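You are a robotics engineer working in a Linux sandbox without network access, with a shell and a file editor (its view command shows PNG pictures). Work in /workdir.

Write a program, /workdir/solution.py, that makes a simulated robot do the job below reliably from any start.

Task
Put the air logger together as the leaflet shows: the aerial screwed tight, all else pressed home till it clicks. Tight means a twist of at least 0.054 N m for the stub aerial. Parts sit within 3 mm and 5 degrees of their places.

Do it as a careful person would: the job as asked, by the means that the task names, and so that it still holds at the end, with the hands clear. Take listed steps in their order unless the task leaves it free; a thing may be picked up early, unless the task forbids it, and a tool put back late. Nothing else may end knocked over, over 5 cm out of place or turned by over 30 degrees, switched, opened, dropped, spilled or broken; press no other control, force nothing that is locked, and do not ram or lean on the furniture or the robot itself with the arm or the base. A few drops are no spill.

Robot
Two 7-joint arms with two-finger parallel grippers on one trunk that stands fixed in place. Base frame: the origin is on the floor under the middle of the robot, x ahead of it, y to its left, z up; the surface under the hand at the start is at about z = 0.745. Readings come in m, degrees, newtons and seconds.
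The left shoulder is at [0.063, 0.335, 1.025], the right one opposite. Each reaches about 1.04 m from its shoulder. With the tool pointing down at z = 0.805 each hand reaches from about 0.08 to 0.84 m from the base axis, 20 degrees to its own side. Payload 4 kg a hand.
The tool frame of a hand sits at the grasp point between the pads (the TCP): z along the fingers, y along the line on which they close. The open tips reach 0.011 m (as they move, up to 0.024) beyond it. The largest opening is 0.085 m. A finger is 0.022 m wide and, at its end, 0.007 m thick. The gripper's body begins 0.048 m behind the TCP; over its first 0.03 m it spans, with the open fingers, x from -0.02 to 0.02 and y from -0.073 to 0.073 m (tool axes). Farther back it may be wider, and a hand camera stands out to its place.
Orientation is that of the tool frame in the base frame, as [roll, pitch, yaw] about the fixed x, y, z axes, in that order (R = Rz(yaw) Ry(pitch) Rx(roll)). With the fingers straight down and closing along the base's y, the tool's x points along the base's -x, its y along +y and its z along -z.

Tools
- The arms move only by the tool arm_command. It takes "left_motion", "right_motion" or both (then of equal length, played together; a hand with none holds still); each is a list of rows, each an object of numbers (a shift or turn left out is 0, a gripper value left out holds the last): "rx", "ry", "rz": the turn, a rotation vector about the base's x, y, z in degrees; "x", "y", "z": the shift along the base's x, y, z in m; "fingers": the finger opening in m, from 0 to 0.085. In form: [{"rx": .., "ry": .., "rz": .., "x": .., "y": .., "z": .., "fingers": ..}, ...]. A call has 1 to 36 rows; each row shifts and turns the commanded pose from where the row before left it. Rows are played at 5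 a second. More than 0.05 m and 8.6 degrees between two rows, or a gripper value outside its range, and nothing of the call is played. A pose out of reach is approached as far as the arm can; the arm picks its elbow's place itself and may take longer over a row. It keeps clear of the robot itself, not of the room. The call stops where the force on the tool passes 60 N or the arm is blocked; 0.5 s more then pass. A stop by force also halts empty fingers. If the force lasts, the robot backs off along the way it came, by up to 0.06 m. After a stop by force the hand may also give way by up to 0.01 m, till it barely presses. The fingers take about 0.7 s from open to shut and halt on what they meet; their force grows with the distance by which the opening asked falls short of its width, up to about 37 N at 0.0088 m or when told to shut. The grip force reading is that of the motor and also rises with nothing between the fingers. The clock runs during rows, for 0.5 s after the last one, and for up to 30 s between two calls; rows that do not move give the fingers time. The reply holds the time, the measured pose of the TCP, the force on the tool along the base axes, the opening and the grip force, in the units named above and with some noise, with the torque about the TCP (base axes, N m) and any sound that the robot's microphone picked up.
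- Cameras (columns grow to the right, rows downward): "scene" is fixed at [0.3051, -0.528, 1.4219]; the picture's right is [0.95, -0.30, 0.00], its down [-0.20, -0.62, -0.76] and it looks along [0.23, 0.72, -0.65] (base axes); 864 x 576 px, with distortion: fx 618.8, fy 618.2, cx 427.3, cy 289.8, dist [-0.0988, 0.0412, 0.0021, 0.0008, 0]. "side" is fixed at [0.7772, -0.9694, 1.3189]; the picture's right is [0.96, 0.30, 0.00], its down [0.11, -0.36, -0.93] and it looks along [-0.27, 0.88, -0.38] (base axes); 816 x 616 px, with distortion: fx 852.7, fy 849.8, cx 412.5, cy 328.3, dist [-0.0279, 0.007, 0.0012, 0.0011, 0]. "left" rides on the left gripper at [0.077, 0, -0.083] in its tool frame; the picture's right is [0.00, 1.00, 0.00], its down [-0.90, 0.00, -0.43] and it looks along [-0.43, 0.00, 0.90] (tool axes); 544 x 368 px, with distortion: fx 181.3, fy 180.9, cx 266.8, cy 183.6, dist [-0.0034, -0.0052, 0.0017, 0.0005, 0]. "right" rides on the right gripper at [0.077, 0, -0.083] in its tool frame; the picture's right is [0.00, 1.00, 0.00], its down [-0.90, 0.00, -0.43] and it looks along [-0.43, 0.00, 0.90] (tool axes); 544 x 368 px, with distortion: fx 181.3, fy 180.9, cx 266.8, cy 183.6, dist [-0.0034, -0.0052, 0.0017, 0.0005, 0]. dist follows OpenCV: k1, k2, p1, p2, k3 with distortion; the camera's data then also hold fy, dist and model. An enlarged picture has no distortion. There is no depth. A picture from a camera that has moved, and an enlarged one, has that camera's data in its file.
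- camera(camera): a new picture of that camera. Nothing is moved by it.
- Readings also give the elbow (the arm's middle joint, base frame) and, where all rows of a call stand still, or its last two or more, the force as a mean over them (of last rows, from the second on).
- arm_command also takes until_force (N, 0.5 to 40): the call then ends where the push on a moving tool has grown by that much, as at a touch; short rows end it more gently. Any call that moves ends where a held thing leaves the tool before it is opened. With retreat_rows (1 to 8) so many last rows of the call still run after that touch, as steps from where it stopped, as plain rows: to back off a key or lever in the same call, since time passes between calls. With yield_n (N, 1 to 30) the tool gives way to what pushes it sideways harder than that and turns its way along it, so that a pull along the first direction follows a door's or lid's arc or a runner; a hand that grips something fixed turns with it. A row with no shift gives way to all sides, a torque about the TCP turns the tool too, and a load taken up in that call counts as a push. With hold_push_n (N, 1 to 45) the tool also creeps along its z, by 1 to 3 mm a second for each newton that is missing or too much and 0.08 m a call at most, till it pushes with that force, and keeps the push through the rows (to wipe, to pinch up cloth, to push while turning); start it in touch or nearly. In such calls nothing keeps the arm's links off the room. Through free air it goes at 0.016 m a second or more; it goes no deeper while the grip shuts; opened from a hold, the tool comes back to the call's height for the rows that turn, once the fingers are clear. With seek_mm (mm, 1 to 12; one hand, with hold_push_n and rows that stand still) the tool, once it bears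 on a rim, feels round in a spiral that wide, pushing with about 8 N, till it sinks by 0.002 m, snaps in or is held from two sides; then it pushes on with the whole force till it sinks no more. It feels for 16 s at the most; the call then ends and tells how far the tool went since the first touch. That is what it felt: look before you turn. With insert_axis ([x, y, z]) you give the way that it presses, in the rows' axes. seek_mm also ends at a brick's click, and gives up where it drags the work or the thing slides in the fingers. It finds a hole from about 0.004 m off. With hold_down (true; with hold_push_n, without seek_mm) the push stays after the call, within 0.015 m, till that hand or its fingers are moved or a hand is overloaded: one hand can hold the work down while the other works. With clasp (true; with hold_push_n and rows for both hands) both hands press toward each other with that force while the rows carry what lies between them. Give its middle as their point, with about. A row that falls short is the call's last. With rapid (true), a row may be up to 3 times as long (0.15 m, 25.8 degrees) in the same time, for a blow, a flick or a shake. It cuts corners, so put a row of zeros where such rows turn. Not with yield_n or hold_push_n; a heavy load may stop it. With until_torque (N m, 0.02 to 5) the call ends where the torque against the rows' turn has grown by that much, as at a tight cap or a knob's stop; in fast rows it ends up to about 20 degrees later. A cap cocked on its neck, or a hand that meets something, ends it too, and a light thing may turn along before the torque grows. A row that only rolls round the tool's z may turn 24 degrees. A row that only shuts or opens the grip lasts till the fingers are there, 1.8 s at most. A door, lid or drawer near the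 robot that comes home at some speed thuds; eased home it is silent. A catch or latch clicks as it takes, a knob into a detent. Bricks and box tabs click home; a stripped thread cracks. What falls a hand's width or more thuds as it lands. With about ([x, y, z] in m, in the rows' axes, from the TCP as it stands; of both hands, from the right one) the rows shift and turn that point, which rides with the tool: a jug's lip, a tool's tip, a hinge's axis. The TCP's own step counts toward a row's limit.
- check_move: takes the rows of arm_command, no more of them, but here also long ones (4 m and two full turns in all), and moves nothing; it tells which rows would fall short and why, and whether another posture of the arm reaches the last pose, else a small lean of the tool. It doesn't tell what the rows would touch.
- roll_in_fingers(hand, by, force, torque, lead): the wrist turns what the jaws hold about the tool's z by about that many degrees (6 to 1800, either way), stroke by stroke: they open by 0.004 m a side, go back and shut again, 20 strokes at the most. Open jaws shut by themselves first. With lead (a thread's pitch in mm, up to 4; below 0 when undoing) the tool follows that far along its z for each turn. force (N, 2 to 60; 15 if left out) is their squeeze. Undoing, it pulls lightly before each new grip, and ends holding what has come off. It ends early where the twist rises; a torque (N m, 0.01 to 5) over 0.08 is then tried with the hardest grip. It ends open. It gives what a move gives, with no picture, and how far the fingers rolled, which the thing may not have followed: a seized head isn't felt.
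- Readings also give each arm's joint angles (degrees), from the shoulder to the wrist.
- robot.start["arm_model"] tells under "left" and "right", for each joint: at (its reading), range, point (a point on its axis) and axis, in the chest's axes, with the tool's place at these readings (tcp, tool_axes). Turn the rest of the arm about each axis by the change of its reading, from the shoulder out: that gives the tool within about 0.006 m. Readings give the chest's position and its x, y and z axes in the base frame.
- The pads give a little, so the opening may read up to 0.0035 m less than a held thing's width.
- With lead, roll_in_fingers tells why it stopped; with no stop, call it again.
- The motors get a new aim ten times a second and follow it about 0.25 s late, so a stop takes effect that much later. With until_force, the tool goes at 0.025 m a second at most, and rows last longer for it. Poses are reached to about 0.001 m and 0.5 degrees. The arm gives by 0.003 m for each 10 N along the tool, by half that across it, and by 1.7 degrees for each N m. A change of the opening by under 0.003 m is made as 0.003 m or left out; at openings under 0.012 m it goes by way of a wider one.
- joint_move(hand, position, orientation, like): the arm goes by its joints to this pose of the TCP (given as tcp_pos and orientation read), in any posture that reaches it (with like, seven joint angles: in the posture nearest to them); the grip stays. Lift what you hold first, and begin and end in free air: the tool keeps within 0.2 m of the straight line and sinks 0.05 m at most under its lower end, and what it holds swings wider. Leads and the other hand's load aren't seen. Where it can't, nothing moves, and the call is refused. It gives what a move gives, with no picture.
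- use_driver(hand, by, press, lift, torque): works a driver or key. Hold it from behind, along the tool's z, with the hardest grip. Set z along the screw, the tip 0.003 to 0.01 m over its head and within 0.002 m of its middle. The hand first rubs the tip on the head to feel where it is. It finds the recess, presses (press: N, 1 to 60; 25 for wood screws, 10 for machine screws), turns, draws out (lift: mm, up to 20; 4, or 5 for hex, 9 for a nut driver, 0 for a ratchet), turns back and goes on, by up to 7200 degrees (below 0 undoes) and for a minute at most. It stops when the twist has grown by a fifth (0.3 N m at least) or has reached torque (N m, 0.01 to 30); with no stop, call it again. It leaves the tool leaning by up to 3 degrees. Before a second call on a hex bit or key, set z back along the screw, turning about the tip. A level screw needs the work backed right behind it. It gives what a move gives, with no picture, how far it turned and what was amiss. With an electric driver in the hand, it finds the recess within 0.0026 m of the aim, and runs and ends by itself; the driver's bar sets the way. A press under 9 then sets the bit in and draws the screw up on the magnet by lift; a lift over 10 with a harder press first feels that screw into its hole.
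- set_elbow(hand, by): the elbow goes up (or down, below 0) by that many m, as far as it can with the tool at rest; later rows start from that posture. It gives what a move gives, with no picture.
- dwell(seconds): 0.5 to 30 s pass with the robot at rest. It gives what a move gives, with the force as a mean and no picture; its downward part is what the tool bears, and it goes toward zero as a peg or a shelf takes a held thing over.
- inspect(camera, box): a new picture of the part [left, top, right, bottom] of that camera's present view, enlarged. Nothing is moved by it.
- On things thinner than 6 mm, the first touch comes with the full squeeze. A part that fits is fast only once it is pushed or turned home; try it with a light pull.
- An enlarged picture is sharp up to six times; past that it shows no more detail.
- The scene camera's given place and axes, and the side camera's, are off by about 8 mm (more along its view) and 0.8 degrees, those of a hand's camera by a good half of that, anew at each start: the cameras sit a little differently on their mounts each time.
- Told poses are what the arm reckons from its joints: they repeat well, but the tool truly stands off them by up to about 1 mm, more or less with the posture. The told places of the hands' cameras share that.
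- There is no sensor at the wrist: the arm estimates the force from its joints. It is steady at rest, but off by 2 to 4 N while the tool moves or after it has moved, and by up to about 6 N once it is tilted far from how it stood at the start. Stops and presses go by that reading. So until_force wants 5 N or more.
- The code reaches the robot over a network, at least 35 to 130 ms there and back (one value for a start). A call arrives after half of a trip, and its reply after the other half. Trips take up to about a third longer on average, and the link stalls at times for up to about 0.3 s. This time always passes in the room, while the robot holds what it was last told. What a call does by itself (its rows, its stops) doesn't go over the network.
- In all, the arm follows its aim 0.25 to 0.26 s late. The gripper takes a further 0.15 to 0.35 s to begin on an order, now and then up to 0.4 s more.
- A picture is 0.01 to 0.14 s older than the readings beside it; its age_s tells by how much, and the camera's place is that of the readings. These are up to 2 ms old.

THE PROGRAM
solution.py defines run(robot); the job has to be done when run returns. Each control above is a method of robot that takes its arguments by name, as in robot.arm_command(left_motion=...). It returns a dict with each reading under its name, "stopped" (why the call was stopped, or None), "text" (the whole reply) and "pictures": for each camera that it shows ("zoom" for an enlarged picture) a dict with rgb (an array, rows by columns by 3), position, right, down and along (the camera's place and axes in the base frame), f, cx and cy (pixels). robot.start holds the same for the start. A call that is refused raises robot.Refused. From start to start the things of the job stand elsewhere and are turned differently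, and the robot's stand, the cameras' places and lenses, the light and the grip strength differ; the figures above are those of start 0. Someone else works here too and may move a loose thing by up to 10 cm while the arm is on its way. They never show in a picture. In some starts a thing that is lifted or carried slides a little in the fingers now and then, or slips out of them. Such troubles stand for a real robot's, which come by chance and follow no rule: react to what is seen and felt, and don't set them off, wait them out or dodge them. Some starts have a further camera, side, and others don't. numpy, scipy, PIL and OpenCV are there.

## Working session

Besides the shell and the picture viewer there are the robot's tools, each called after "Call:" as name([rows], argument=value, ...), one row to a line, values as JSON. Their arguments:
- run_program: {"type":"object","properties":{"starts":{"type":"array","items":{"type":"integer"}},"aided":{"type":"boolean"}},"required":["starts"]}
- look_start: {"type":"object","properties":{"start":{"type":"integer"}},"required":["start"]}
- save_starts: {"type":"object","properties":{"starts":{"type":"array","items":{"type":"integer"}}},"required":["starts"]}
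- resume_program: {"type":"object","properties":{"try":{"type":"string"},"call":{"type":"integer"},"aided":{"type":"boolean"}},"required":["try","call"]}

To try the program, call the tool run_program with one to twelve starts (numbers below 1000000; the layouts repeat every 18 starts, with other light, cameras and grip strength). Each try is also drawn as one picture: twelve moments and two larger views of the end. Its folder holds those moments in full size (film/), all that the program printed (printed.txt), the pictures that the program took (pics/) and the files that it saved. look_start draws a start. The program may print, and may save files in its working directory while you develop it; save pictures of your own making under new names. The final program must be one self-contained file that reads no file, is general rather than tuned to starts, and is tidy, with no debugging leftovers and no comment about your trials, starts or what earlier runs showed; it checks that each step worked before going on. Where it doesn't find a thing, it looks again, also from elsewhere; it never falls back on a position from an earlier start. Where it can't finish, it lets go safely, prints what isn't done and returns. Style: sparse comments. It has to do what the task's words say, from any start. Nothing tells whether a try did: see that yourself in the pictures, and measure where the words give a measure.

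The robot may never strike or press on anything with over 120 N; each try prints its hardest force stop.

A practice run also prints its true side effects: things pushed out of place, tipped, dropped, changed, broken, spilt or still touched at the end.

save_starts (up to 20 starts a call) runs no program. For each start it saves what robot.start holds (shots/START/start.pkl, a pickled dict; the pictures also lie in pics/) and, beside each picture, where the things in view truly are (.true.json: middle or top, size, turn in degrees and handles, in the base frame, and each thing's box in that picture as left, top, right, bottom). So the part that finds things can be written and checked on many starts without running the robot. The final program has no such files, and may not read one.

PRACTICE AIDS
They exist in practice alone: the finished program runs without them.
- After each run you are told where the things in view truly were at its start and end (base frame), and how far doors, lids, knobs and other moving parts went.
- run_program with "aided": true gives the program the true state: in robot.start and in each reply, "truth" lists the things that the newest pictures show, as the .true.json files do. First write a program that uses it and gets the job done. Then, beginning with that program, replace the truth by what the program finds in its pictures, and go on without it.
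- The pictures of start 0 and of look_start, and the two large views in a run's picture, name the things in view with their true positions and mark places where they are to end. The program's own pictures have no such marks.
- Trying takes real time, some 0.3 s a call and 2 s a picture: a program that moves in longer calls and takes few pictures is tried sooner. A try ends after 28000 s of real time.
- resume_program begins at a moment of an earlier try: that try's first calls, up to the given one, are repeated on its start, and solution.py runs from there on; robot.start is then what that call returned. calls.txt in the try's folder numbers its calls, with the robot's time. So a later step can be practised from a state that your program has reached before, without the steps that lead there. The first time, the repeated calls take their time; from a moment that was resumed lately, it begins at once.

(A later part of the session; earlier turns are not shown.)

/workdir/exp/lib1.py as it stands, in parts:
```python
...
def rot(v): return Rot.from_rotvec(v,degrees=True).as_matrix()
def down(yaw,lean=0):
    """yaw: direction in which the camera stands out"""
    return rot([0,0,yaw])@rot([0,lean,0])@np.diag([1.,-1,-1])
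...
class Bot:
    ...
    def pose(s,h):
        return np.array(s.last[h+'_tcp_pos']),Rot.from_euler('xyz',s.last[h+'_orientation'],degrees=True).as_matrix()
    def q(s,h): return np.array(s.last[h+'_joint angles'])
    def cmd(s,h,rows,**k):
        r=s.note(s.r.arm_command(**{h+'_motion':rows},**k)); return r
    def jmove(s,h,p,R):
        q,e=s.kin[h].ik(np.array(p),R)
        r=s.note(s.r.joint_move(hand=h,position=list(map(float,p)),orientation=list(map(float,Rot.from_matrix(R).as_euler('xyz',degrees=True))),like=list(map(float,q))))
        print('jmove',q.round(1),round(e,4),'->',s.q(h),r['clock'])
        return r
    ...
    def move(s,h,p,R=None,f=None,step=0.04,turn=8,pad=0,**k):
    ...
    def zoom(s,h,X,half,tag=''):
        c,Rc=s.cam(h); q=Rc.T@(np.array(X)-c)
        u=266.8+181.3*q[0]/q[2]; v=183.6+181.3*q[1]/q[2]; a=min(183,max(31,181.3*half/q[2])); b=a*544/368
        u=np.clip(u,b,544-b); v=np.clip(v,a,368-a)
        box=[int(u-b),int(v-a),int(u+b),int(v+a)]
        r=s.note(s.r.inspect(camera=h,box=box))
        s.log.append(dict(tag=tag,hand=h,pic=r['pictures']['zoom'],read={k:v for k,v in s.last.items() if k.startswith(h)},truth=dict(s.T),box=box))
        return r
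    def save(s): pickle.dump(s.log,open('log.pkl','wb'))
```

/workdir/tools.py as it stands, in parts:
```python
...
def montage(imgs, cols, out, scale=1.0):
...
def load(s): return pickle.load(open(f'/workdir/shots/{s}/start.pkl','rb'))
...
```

View /workdir/pics/m.png

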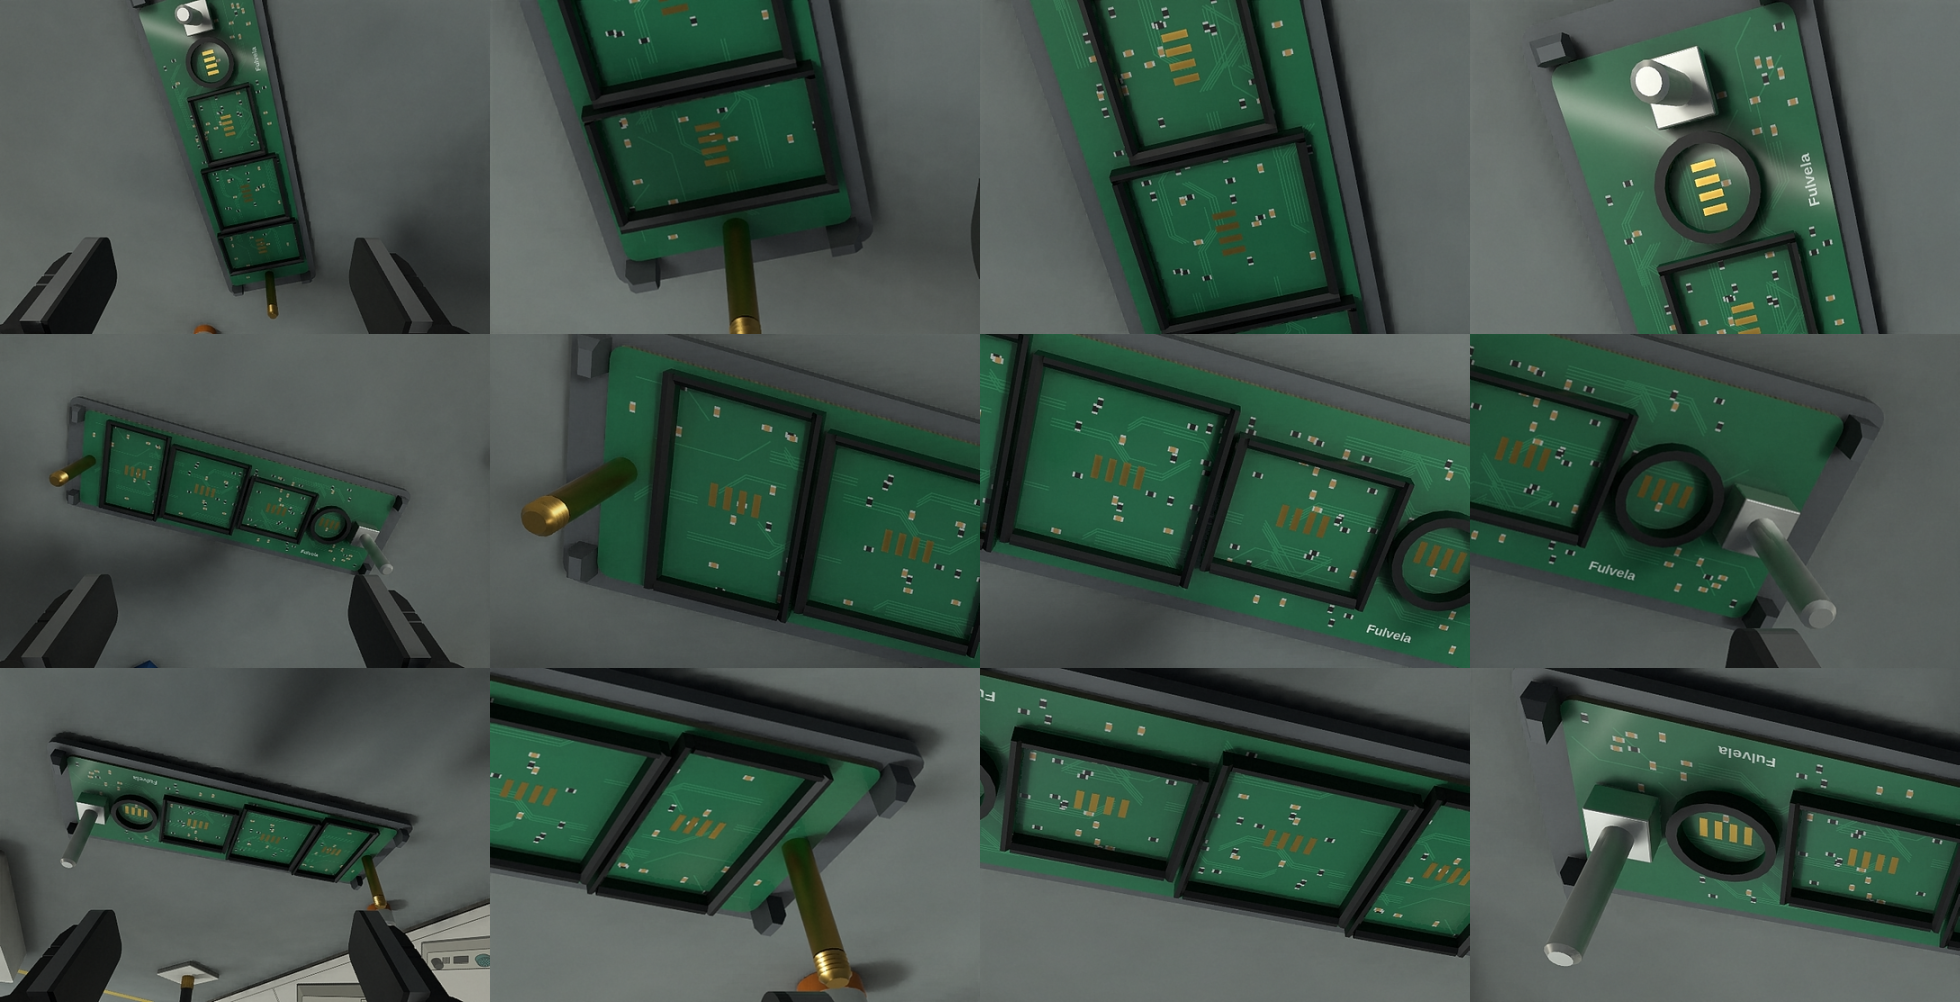

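```bash
cd /workdir; cat > exp/ba.py <<'E'
import sys; sys.path.insert(0,'/workdir'); sys.path.insert(0,'/workdir/exp')
from tools import *; from lib1 import *
from scipy.optimize import least_squares
from scipy.sparse import lil_matrix
L=pickle.load(open('runs/005_start0/log.pkl','rb'))
B=[l for l in L if l['tag']=='logger base']
Tb=(np.array([0.548,0.219,0.745]),rot([0,0,-149]))
def camT(p,d=np.zeros(6)):
    R=Rot.from_matrix(np.array([p['right'],p['down'],p['along']]).T).as_matrix()
    return p['position']+R@d[:3]/1000,R@rot(d[3:])
def proj(p,X,d=np.zeros(6)):
    c,R=camT(p,d); q=(X-c)@R
    return q[...,:2]/q[...,2:]*p['f']+[p['cx'],p['cy']]
res=0.00015
def grid(z):
    xs=np.arange(-0.1,0.1,res); ys=np.arange(0.04,-0.04,-res)
    G=np.stack(list(np.meshgrid(xs,ys))+[np.full((len(ys),len(xs)),z)],-1)
    return G@Tb[1].T+Tb[0]
if __name__=='__main__':
    G=grid(0.007); sift=cv2.SIFT_create(contrastThreshold=0.02); F=[]
    for i,l in enumerate(B):
        if i%4==0: F.append(None); continue
        uv=proj(l['pic'],G).astype(np.float32)
        im=cv2.remap(l['pic']['rgb'],uv[...,0],uv[...,1],cv2.INTER_CUBIC)
        m=((uv[...,0]>8)&(uv[...,0]<536)&(uv[...,1]>8)&(uv[...,1]<363)).astype(np.uint8)
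        g=cv2.cvtColor(im,cv2.COLOR_RGB2GRAY)
        k=cv2.goodFeaturesToTrack(g,80,0.03,12,mask=m,blockSize=7)
        F.append((g,uv,k,m))
    obs=[];pts=[]
    hp=lambda g: g.astype(np.float32)-cv2.GaussianBlur(g.astype(np.float32),(0,0),8)
    for i in range(len(B)):
        if F[i] is None or i//4 not in (0,2,4): continue
        g,uv,k,m=F[i]; H=hp(g)
        for (x,y) in k[:,0].astype(int):
            w=11
            if y<80 or y>g.shape[0]-80 or x<80 or x>g.shape[1]-80: continue
            if g[y-w:y+w+1,x-w:x+w+1].min()<0: continue
            t=H[y-w:y+w+1,x-w:x+w+1]; o=[(i,uv[y,x])]
            for j in range(len(B)):
                if F[j] is None or j//4==i//4 or not F[j][3][y,x]: continue
                if len(F[j])==4: F[j]=F[j]+(hp(F[j][0]),)
                s=65; S=cv2.matchTemplate(F[j][4][y-s:y+s+1,x-s:x+s+1],t,cv2.TM_CCOEFF_NORMED)
                _,v,_,(a,b)=cv2.minMaxLoc(S)
                S2=S.copy(); S2[max(0,b-4):b+5,max(0,a-4):a+5]=0
                if v>0.88 and S2.max()<v-0.08 and 0<a<S.shape[1]-1 and 0<b<S.shape[0]-1:
                    da=(S[b,a-1]-S[b,a+1])/(2*(S[b,a-1]-2*v+S[b,a+1])); db=(S[b-1,a]-S[b+1,a])/(2*(S[b-1,a]-2*v+S[b+1,a]))
                    X,Y=x-s+w+a+da,y-s+w+b+db
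                    o.append((j,cv2.getRectSubPix(F[j][1][...,0].copy(),(1,1),(float(X),float(Y)))[0,0:1].tolist()+cv2.getRectSubPix(F[j][1][...,1].copy(),(1,1),(float(X),float(Y)))[0,0:1].tolist()))
            if len(o)>=4:
                for j,u in o: obs.append((len(pts),j,*u))
                pts.append(G[y,x])
    obs=np.array(obs); pts=np.array(pts); print(len(pts),len(obs),np.bincount(obs[:,1].astype(int)//4))
    pi=obs[:,0].astype(int); vi=obs[:,1].astype(int)
    def fun(x):
        d=x[:6]; dv=x[6:54].reshape(8,6); P=pts+x[54:].reshape(-1,3)/1000; r=np.zeros((len(obs),2))
        for j in np.unique(vi):
            m=vi==j; r[m]=proj(B[j]['pic'],P[pi[m]],d+dv[j//4])-obs[m,2:]
        return np.r_[r.ravel(),(dv/[0.15,0.15,0.15,0.03,0.03,0.03]).ravel()]
    S=lil_matrix((2*len(obs)+48,54+3*len(pts)),dtype=int); S[:,:54]=1
    for n,p in enumerate(pi): S[2*n:2*n+2,54+3*p:57+3*p]=1
    x=np.zeros(54+3*len(pts))
    for fs in (5,0.4):
        r=least_squares(fun,x,jac_sparsity=S,loss='soft_l1' if fs>1 else 'cauchy',f_scale=fs,x_scale='jac',max_nfev=60); x=r.x
        print(x[:6],np.median(abs(r.fun[:-48])))
    print(x[6:54].reshape(8,6))
    P=pts+x[54:].reshape(-1,3)/1000; print(np.percentile(P[:,2],[5,25,50,75,95])*1000)
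    pickle.dump(x[:54],open('exp/ba.pkl','wb'))
E
python3 exp/ba.py
```

```text
Traceback (most recent call last):
  File "/workdir/exp/ba.py", line 33, in <module>
    g,uv,k,m=F[i]; H=hp(g)
    ^^^^^^^^
ValueError: too many values to unpack (expected 4)
```

```bash
cd /workdir; sed -i 's/g,uv,k,m=F\[i\]; H/g,uv,k,m=F[i][:4]; H/' exp/ba.py; time python3 exp/ba.py
```

```text
275 1704 [118 264 247 205 219 216 225 210]
[ 3.8108  1.6823  1.1442 -0.102   0.1734  0.1646] 0.8172806790994542
[ 3.8108  1.6823  1.1442 -0.102   0.1734  0.1646] 0.7647017536088541
[[-0.4206 -0.1317 -0.0167 -0.0441  0.0203 -0.0502]
 [-0.1107 -0.1668  0.0219 -0.0204 -0.0155 -0.0675]
 [-0.2434  0.2515  0.4431  0.0384  0.0265  0.0096]
 [ 0.1094 -0.0091  0.1174 -0.0146  0.0009  0.0402]
 [ 0.3769 -0.0292 -0.0515  0.0159 -0.0142  0.0242]
 [-0.081  -0.0117 -0.3319 -0.0376 -0.0087 -0.0471]
 [ 0.0506  0.3621 -0.1274 -0.0116  0.0101  0.0053]
 [ 0.3472 -0.2306 -0.019   0.0824 -0.0223  0.0896]]
[752.0344 752.4284 752.5474 752.7778 756.2738]
real	0m42.959s
user	0m42.537s
sys	0m0.836s
```

```bash
cd /workdir; python3 - <<'E'
s=open('exp/ba.py').read()
a=s.index("    def fun(x):")
s=s[:a]+'''    N=6+48+32*3
    def fun(x):
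        d=x[:6]; dv=x[6:54].reshape(8,6); dp=x[54:N].reshape(32,3); P=pts+x[N:].reshape(-1,3)/1000; r=np.zeros((len(obs),2))
        for j in np.unique(vi):
            m=vi==j; r[m]=proj(B[j]['pic'],P[pi[m]],d+dv[j//4]+np.r_[dp[j],0,0,0])-obs[m,2:]
        return np.r_[r.ravel()/0.3,(dv/[0.2,0.2,0.2,0.03,0.03,0.03]).ravel(),dp.ravel()/0.07]
    x=np.zeros(N+3*len(pts)); n=2*len(obs)
    for it in range(12):
        r=fun(x); J=np.zeros((len(r),len(x)))
        for k in range(N):
            y=x.copy(); y[k]+=1e-3; J[:,k]=(fun(y)-r)/1e-3
        for k in range(3):
            y=x.copy(); y[N+k::3]+=1e-3; g=(fun(y)-r)[:n]/1e-3
            J[np.arange(n),N+3*np.repeat(pi,2)+k]=g
        w=np.ones(len(r)); c=max(1.5,40/2**it); w[:n]=np.repeat(1/(1+(r[:n].reshape(-1,2)**2).sum(1)/c**2),2)
        x-=np.linalg.solve(J.T@(J*w[:,None])+1e-6*np.eye(len(x)),J.T@(w*r))
        print(x[:6],np.median(abs(r[:n]))*0.3)
    print(x[6:54].reshape(8,6)); print(x[54:N].reshape(32,3).std(0))
    P=pts+x[N:].reshape(-1,3)/1000; print(np.percentile(P[:,2],[5,25,50,75,95])*1000)
    D=[x[:6]+x[6:54].reshape(8,6)[j//4]+np.r_[x[54:N].reshape(32,3)[j],0,0,0] for j in range(32)]
    pickle.dump((x[:6],D,P),open('exp/ba.pkl','wb'))
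'''
open('exp/ba.py','w').write(s)
E
time python3 exp/ba.py
```

```text
275 1704 [118 264 247 205 219 216 225 210]
[ 7.4474  0.3041 19.772  -0.3224 -1.4331  2.122 ] 15.17543610115068
[ 3.9796  0.5717 31.6346 -0.0637 -0.2531  0.6822] 2.3230200260156835
[ 3.3742  0.2044 45.4063 -0.0225 -0.0077  0.0192] 1.36185349325649
[ 4.3545  1.8219  9.9392 -0.0145  0.0206 -0.0894] 0.22639629211059287
[ 4.5602  2.1959  1.9789 -0.0113  0.0271 -0.1041] 0.05887347159966794
[ 4.5884  2.2486  0.7589 -0.0108  0.0291 -0.1069] 0.02711426515564597
[ 4.5919  2.2558  0.578  -0.0109  0.0297 -0.1076] 0.02489386669097371
[ 4.5916  2.2563  0.5551 -0.011   0.03   -0.1082] 0.02469551082566568
[ 4.5911  2.2561  0.5517 -0.011   0.0302 -0.1087] 0.024539247357182603
[ 4.5908  2.2561  0.5491 -0.011   0.0304 -0.109 ] 0.024390492965807198
[ 4.5909  2.2562  0.5465 -0.011   0.0304 -0.109 ] 0.024382699592024437
[ 4.591   2.2562  0.5476 -0.011   0.0303 -0.109 ] 0.02438661301590628
[[ 0.0131  0.1601 -0.0645 -0.0169  0.0056  0.0067]
 [-0.1736 -0.0894 -0.0428 -0.0033 -0.0153 -0.0142]
 [-0.0297 -0.0587  0.2246  0.0036  0.0007 -0.0038]
 [ 0.0641 -0.0327  0.1326 -0.0112  0.0072  0.01  ]
 [ 0.0485 -0.001  -0.0198  0.0092  0.0025  0.0087]
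 [-0.1788 -0.0176 -0.1785 -0.0072 -0.0139 -0.0133]
 [ 0.0064  0.3463 -0.196  -0.0139 -0.      0.0181]
 [ 0.2501 -0.307   0.1444  0.0397  0.0132 -0.0121]]
[0.0216 0.0196 0.0171]
[752.9439 752.9929 753.0252 753.0866 753.1344]
real	0m16.608s
user	0m18.483s
sys	0m0.729s
```

```bash
cd /workdir; cat > exp/t2.py <<'E'
from ba import *
d0,D,P=pickle.load(open('exp/ba.pkl','rb'))
def orth(j,z,xr=(-95,95),yr=(-33,33),res=0.1):
    xs=np.arange(xr[0],xr[1],res); ys=np.arange(yr[1],yr[0],-res)
    G=np.stack(list(np.meshgrid(xs,ys))+[np.full((len(ys),len(xs)),z)],-1)/1000@Tb[1].T+Tb[0]
    uv=proj(B[j]['pic'],G,D[j]).astype(np.float32)
    m=((uv[...,0]>2)&(uv[...,0]<541)&(uv[...,1]>2)&(uv[...,1]<368))
    return cv2.remap(B[j]['pic']['rgb'],uv[...,0],uv[...,1],cv2.INTER_CUBIC),m
if __name__=='__main__':
  ims=[]
  for z in (8,12,13):
    S=0;M=0
    for j in range(24):
        if j%4==0: continue
        im,m=orth(j,z); S=S+im*m[...,None].astype(float); M=M+m
    im=(255*(S/np.maximum(M,1)[...,None]/200).clip(0,1)**0.6).astype(np.uint8)
    for x in range(-90,91,10): im[::6,int((x+95)*10)]=(255,255,0); cv2.putText(im,str(x),(int((x+95)*10),15),0,0.5,(255,255,0))
    for y in range(-30,31,10): im[int((33-y)*10),::6]=(255,255,0)
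    ims.append(im)
  montage(ims,1,'pics/m.png')
E
python3 exp/t2.py
```

```text
(no output)
```

View /workdir/pics/m.png

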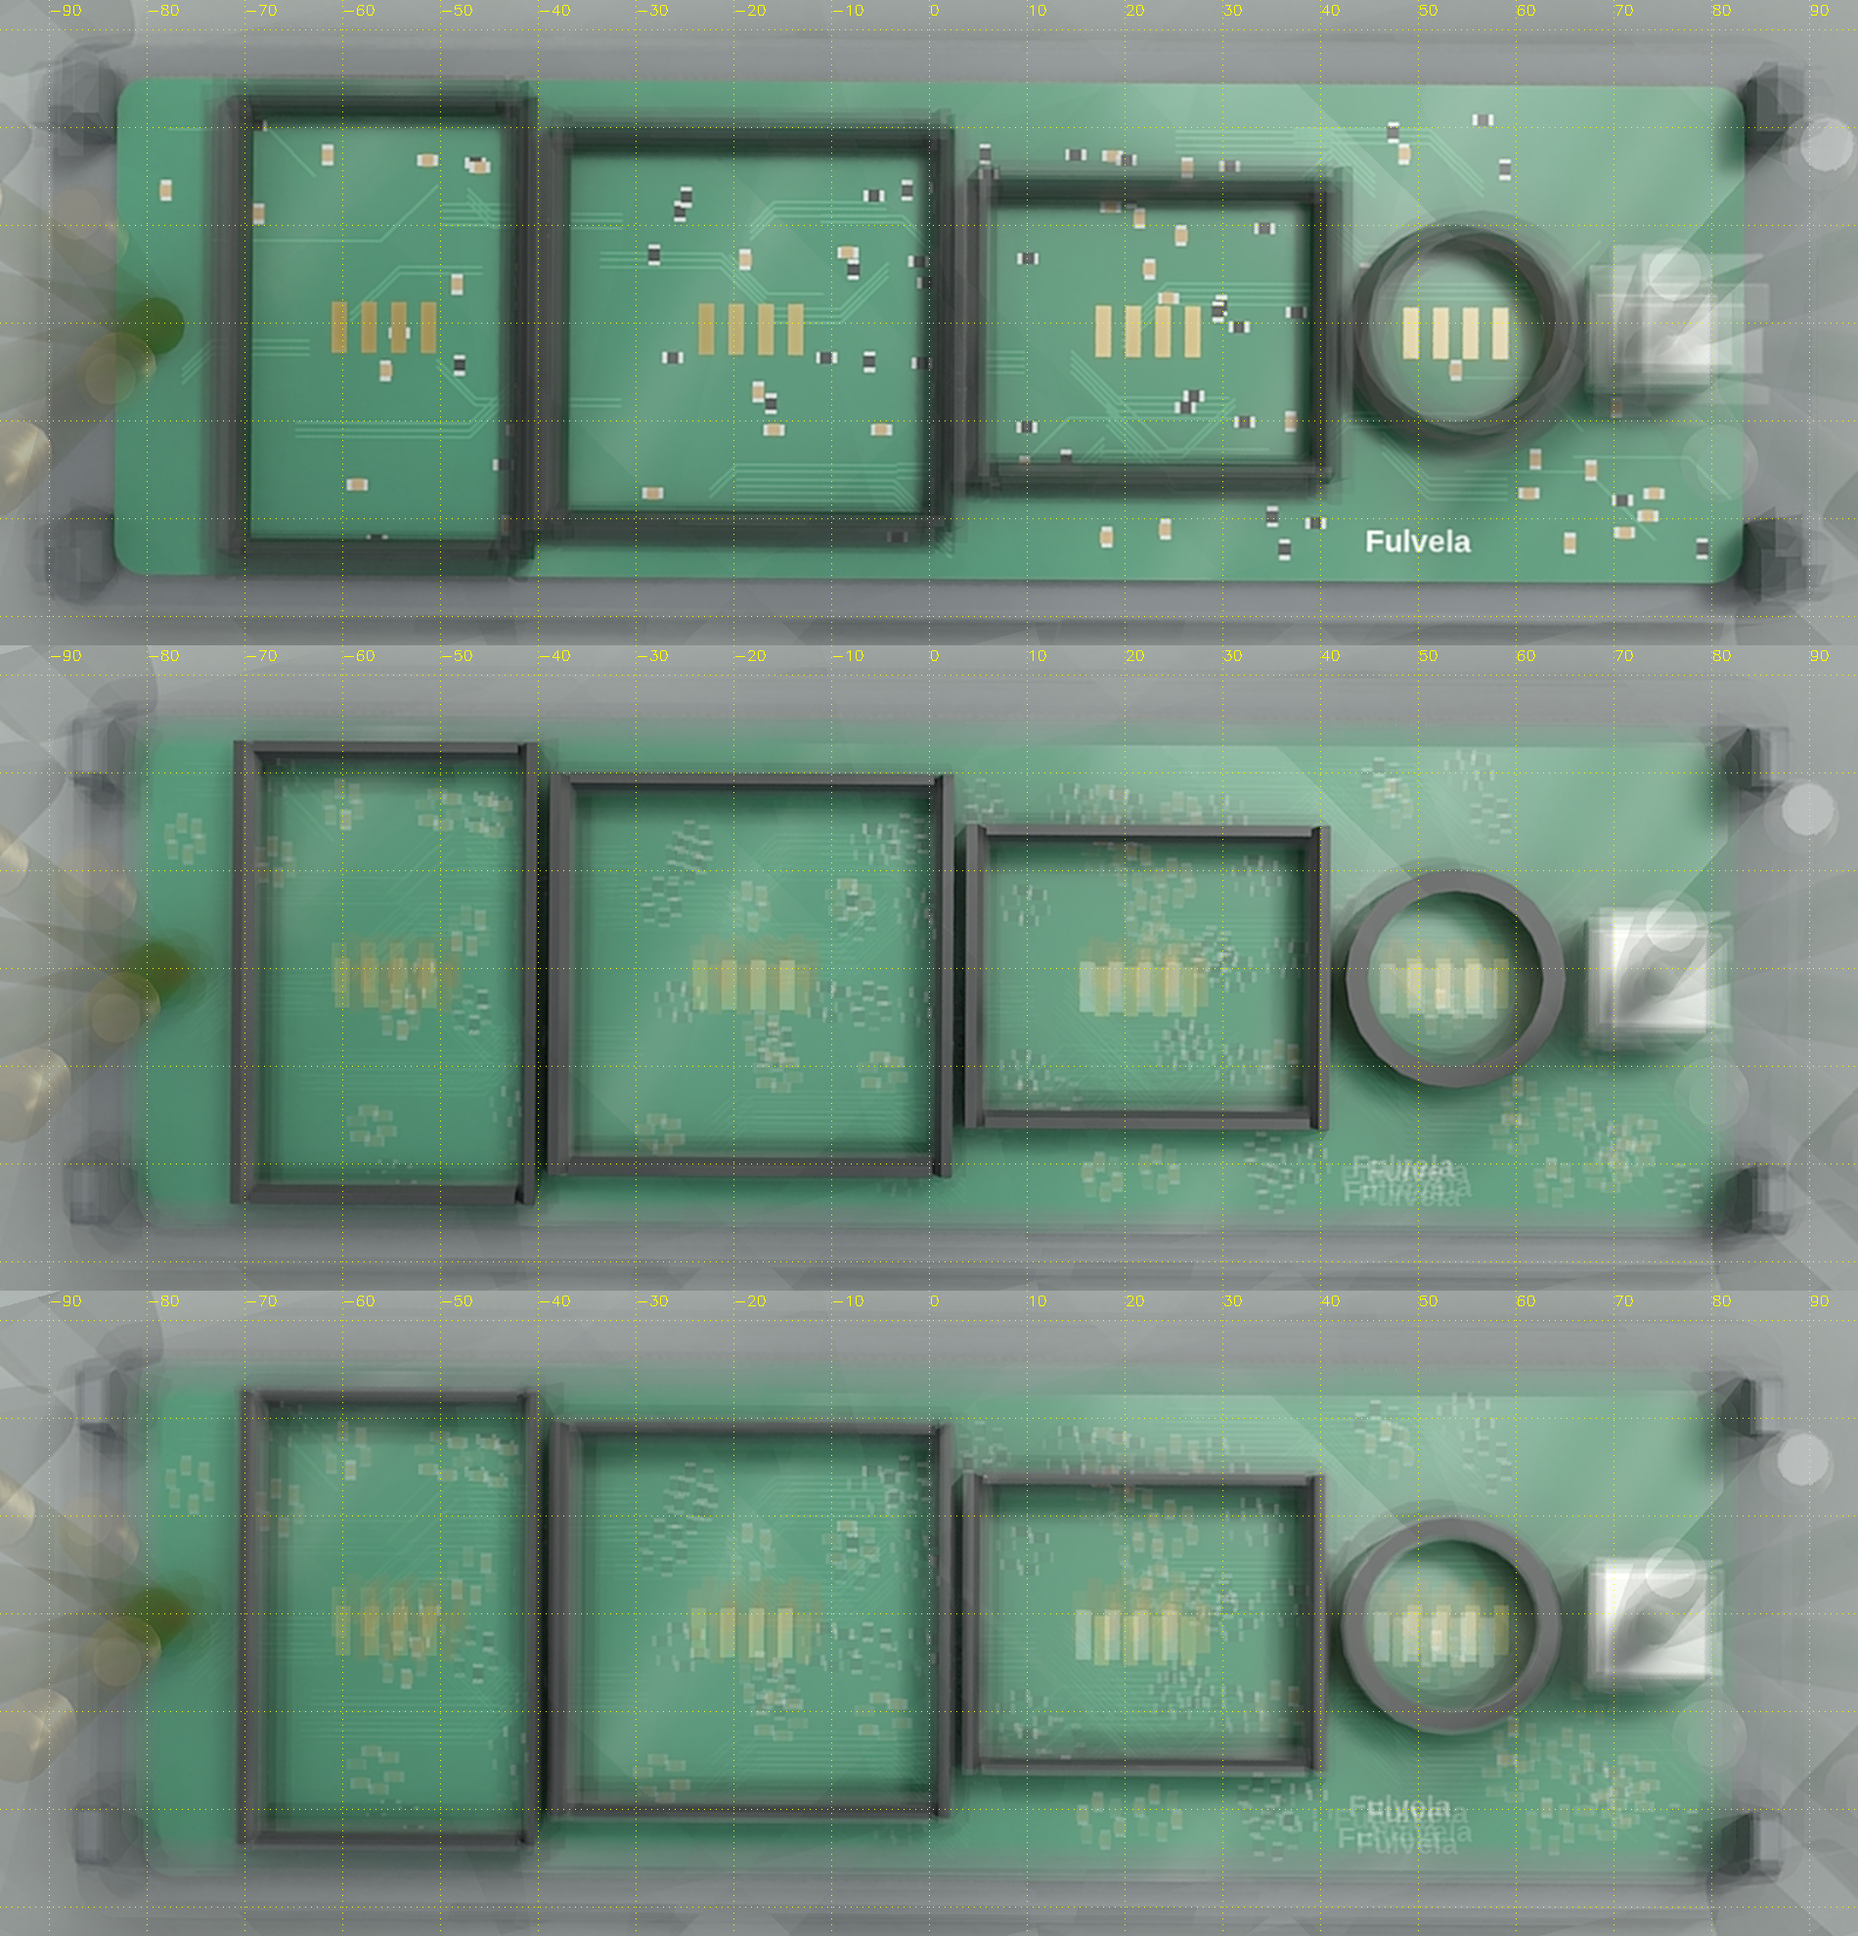

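```bash
cd /workdir; python3 -c "
from tools import *
L=pickle.load(open('runs/005_start0/log.pkl','rb'))
g=lambda im:(255*(im/230.).clip(0,1)**0.7).astype(np.uint8)
f=lambda n:[g(l['pic']['rgb']) for l in L if l['tag']==n]
C=f('logger cover')
montage(C[0:4]+f('battery pack')[2:]+f('display module')[:2]+f('gas sensor')[:2]+f('menu knob')[3:5]+f('inlet cap')[:2]+f('stub aerial'),4,'pics/m.png',0.88)
"
```

```text
(no output)
```

View /workdir/pics/m.png

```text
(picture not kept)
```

```bash
cd /workdir; cat exp/lib1.py > solution.py; cat >> solution.py <<'E'
def show(tag,r,h='left'):
    extra={k:v for k,v in r.items() if k not in('text','truth','pictures') and not k.startswith(('left','right','chest'))}
    print(tag,r[h+'_tcp_pos'],r[h+'_orientation'],'F',r[h+'_force'],'T',r[h+'_torque'],'open',r[h+'_opening'],r[h+'_finger_force'],extra)
def tip(w):
    return 0.011+0.0135*(1-(w/0.085)**2)
def run(robot):
    b=Bot(robot); h='left'
    b.jmove('right',[0.35,-0.35,1.05],down(0))
    b.jmove(h,[0.45,0.25,1.0],down(0))
    Rb=rot([0,0,-149.35]); pb=np.array([0.548,0.219,0.745])+Rb@[0.0002,-0.0007,0]
    parts=[('battery pack',-0.056,0.042,0.008,0.007),('dust sensor',-0.0185,0.036,0.008,0.007),('display module',0.022,0.026,0.008,0.008),('gas sensor',0.0535,0.017,0.008,0.007),
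      ('logger cover',0,0.058,0.006,0.008),('inlet cap',-0.0185,0.027,0.029,0.006),('menu knob',0.0735,0.02,0.035,0.003)]
    for n,x,w,zs,zt in parts:
        c=np.array(b.T[n]['centre']); yw=b.T[n]['yaw']
        if n in('gas sensor','inlet cap','menu knob'): yw=0
        flip=180 if n=='logger cover' else 0
        zg=0.745+zt+tip(w)
        b.move(h,[c[0],c[1],0.88],down(yw+flip),f=min(0.085,w+0.02))
        b.move(h,[c[0],c[1],zg+0.02],down(yw+flip),pad=1)
        r=b.move(h,[c[0],c[1],zg],down(yw+flip),pad=2,step=0.01); show(n+' down',r)
        r=b.cmd(h,[{'fingers':0}]); show('grip',r)
        b.zoom(h,[c[0],c[1],0.755],0.04,n+' held')
        b.move(h,[c[0],c[1],0.88],pad=1)
        s=pb+Rb@[x,0,0]
        R=down(-149.35+180 if n!='logger cover' else -149.35+flip)
        r=b.move(h,[s[0],s[1],0.88],R); show('over',r)
        p,_=b.pose(h); sc=robot.start['pictures']['side']; q=np.array([sc['right'],sc['down'],sc['along']])@(p-[0,0,0.02]-sc['position']); u,v=sc['cx']+sc['f']*q[0]/q[2],sc['cy']+sc['f']*q[1]/q[2]
        robot.inspect(camera='side',box=[int(u-68),int(v-50),int(u+68),int(v+50)])
        z=zg+zs+(0.02 if n!='logger cover' else 0.025)
        r=b.move(h,[s[0],s[1],z],R,pad=2); show('near',r); print('err',(b.pose(h)[0]-[s[0],s[1],z])*1000)
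        r=b.move(h,[s[0],s[1],z],R,pad=2); print('err',(b.pose(h)[0]-[s[0],s[1],z])*1000)
        b.zoom(h,[s[0],s[1],0.765],0.05,n+' near')
        r=b.cmd(h,[{'z':-0.003}]*14,until_force=6); show('touch',r); print('height over seat',b.pose(h)[0][2]-zg-zs)
        b.zoom(h,[s[0],s[1],0.765],0.05,n+' touch')
        r=b.cmd(h,[{}]*5,hold_push_n=25,seek_mm=3); show('seek',r); print('height over seat',b.pose(h)[0][2]-zg-zs)
        b.zoom(h,[s[0],s[1],0.765],0.05,n+' in')
        r=b.cmd(h,[{'fingers':min(0.085,w+0.012)}]); show('open',r)
        p,_=b.pose(h); b.move(h,[p[0],p[1],0.88])
        b.zoom(h,[s[0],s[1],0.765],0.06,n+' after'); print(b.T[n],b.T['logger base'])
    b.save()
E
```

```text
(no output)
```

Call:
run_program(starts=[0], aided=true)

```text
start 0: the program ran to its end; ended at 206 s after 128 calls; force stops 0; side effects: none; picture: runs/006_start0/film.png
truly, at the start (base frame, m): logger base middle [0.548, 0.219, 0.768], turned -149.0 degrees; battery pack middle [0.348, 0.227, 0.753], turned -1.0 degrees; dust sensor middle [0.485, 0.378, 0.753], turned -11.0 degrees; display module middle [0.374, 0.337, 0.757], turned -75.0 degrees; gas sensor middle [0.687, 0.233, 0.754], turned -111.0 degrees; logger cover middle [0.473, 0.002, 0.759], turned -68.0 degrees; inlet cap middle [0.524, -0.174, 0.753], turned -155.0 degrees; menu knob middle [0.349, -0.064, 0.753], turned -173.0 degrees; stub aerial middle [0.677, 0.012, 0.79], turned 80.0 degrees; air logger leaflet middle [0.844, 0.129, 0.878], turned -84.0 degrees; aerial holder middle [0.677, 0.012, 0.752], turned -100.0 degrees
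truly, at the end (base frame, m): logger base middle [0.547, 0.218, 0.768], turned -149.0 degrees; battery pack middle [0.595, 0.246, 0.761], turned 31.0 degrees; dust sensor middle [0.563, 0.228, 0.761], turned 31.0 degrees; display module middle [0.529, 0.207, 0.766], turned 30.0 degrees; gas sensor middle [0.502, 0.191, 0.762], turned -74.0 degrees; logger cover middle [0.47, 0.072, 0.759], turned -69.0 degrees; inlet cap middle [0.568, 0.23, 0.777], turned -126.0 degrees; menu knob middle [0.486, 0.182, 0.788], turned -139.0 degrees; stub aerial middle [0.677, 0.012, 0.79], turned 80.0 degrees; steel thumb nut middle [0.545, -0.408, 0.849], turned -90.0 degrees; aerial holder middle [0.677, 0.012, 0.752], turned -100.0 degrees; fan guard middle [0.545, -0.45, 0.839], turned -90.0 degrees; dust filter middle [0.545, -0.45, 0.831], turned -90.0 degrees; steel thumb nut middle [0.545, -0.492, 0.849], turned -90.0 degrees; fan shroud middle [0.545, -0.45, 0.822], turned -90.0 degrees; new fan middle [0.545, -0.45, 0.807], turned -90.0 degrees
13, 0.7959] [179.9, -0.1, 29.5] F [-1.8, 0.8, -1.2] T [0.03, -0.19, -0.02] open 0.0393 0.1 {'stopped': None, 'clock': 182.0}
{'name': 'inlet cap', 'centre': [0.567, 0.231, 0.777], 'size': [0.027, 0.027, 0.016], 'yaw': -127.0, 'tilt': 0, 'foot_top_z': [0.769, 0.785]} {'name': 'logger base', 'centre': [0.547, 0.219, 0.768], 'size': [0.18, 0.058, 0.046], 'yaw': -150.0, 'tilt': 0, 'foot_top_z': [0.745, 0.791]}
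menu knob down [0.3486, -0.0638, 0.7717] [180.0, -0.1, 0.2] F [-1.0, -0.5, 0.4] T [0.24, -0.2, -0.03] open 0.0393 0.1 {'stopped': None, 'clock': 190.2}
grip [0.3486, -0.0638, 0.7716] [180.0, -0.1, 0.2] F [-0.9, -0.3, 0.2] T [0.2, -0.17, -0.01] open 0.0195 37.1 {'stopped': None, 'clock': 191.5}
over [0.4844, 0.1824, 0.8791] [-180.0, 0.0, 30.6] F [-1.0, -0.1, 0.1] T [0.1, -0.15, -0.22] open 0.0195 36.9 {'stopped': None, 'clock': 195.4}
near [0.4835, 0.1817, 0.8263] [-179.9, -0.1, 30.6] F [0.0, 0.2, 0.3] T [0.24, -0.14, 0.07] open 0.0195 36.4 {'stopped': None, 'clock': 196.8}
err [-0.7392 -0.3305 -0.4526]
err [0.2608 0.3695 0.6474]
touch [0.4843, 0.1826, 0.8161] [-179.9, -0.1, 30.6] F [0.1, 0.3, 0.9] T [0.07, -0.07, -0.01] open 0.0195 36.9 {'stopped': "stopped in row 6 (left hand): the force on the tool changed by as much as was asked; the commanded pose now lies on the row's line, as far along as the tool got", 'clock': 199.8, 'stopped in row 6 (left hand)': "the force on the tool changed by as much as was asked; the commanded pose now lies on the row's line, as far along as the tool got"}
height over seat 0.009347404844290669
seek [0.4854, 0.1821, 0.8051] [179.8, 0.1, 30.5] F [-1.1, -0.1, 0.0] T [0.11, -0.29, -0.02] open 0.0195 37.2 {'stopped': 'stopped in row 5 (left hand): it sank and bears again, or is held from two sides; the commanded pose is now the measured one', 'clock': 203.9, 'the left tool went since the first touch': [0.0011, -0.0007, -0.0109], 'heard': 'snap', 'stopped in row 5 (left hand)': 'it sank and bears again, or is held from two sides; the commanded pose is now the measured one'}
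height over seat -0.001652595155709341
open [0.4854, 0.1822, 0.8055] [179.7, 0.1, 30.5] F [-1.6, 0.0, 0.4] T [-0.07, -0.31, -0.07] open 0.0315 0.0 {'stopped': None, 'clock': 205.1}
{'name': 'menu knob', 'centre': [0.486, 0.182, 0.788], 'size': [0.02, 0.02, 0.016], 'yaw': -139.0, 'tilt': 0, 'foot_top_z': [0.78, 0.796]} {'name': 'logger base', 'centre': [0.547, 0.218, 0.768], 'size': [0.18, 0.058, 0.046], 'yaw': -149.0, 'tilt': 0, 'foot_top_z': [0.745, 0.791]}
```

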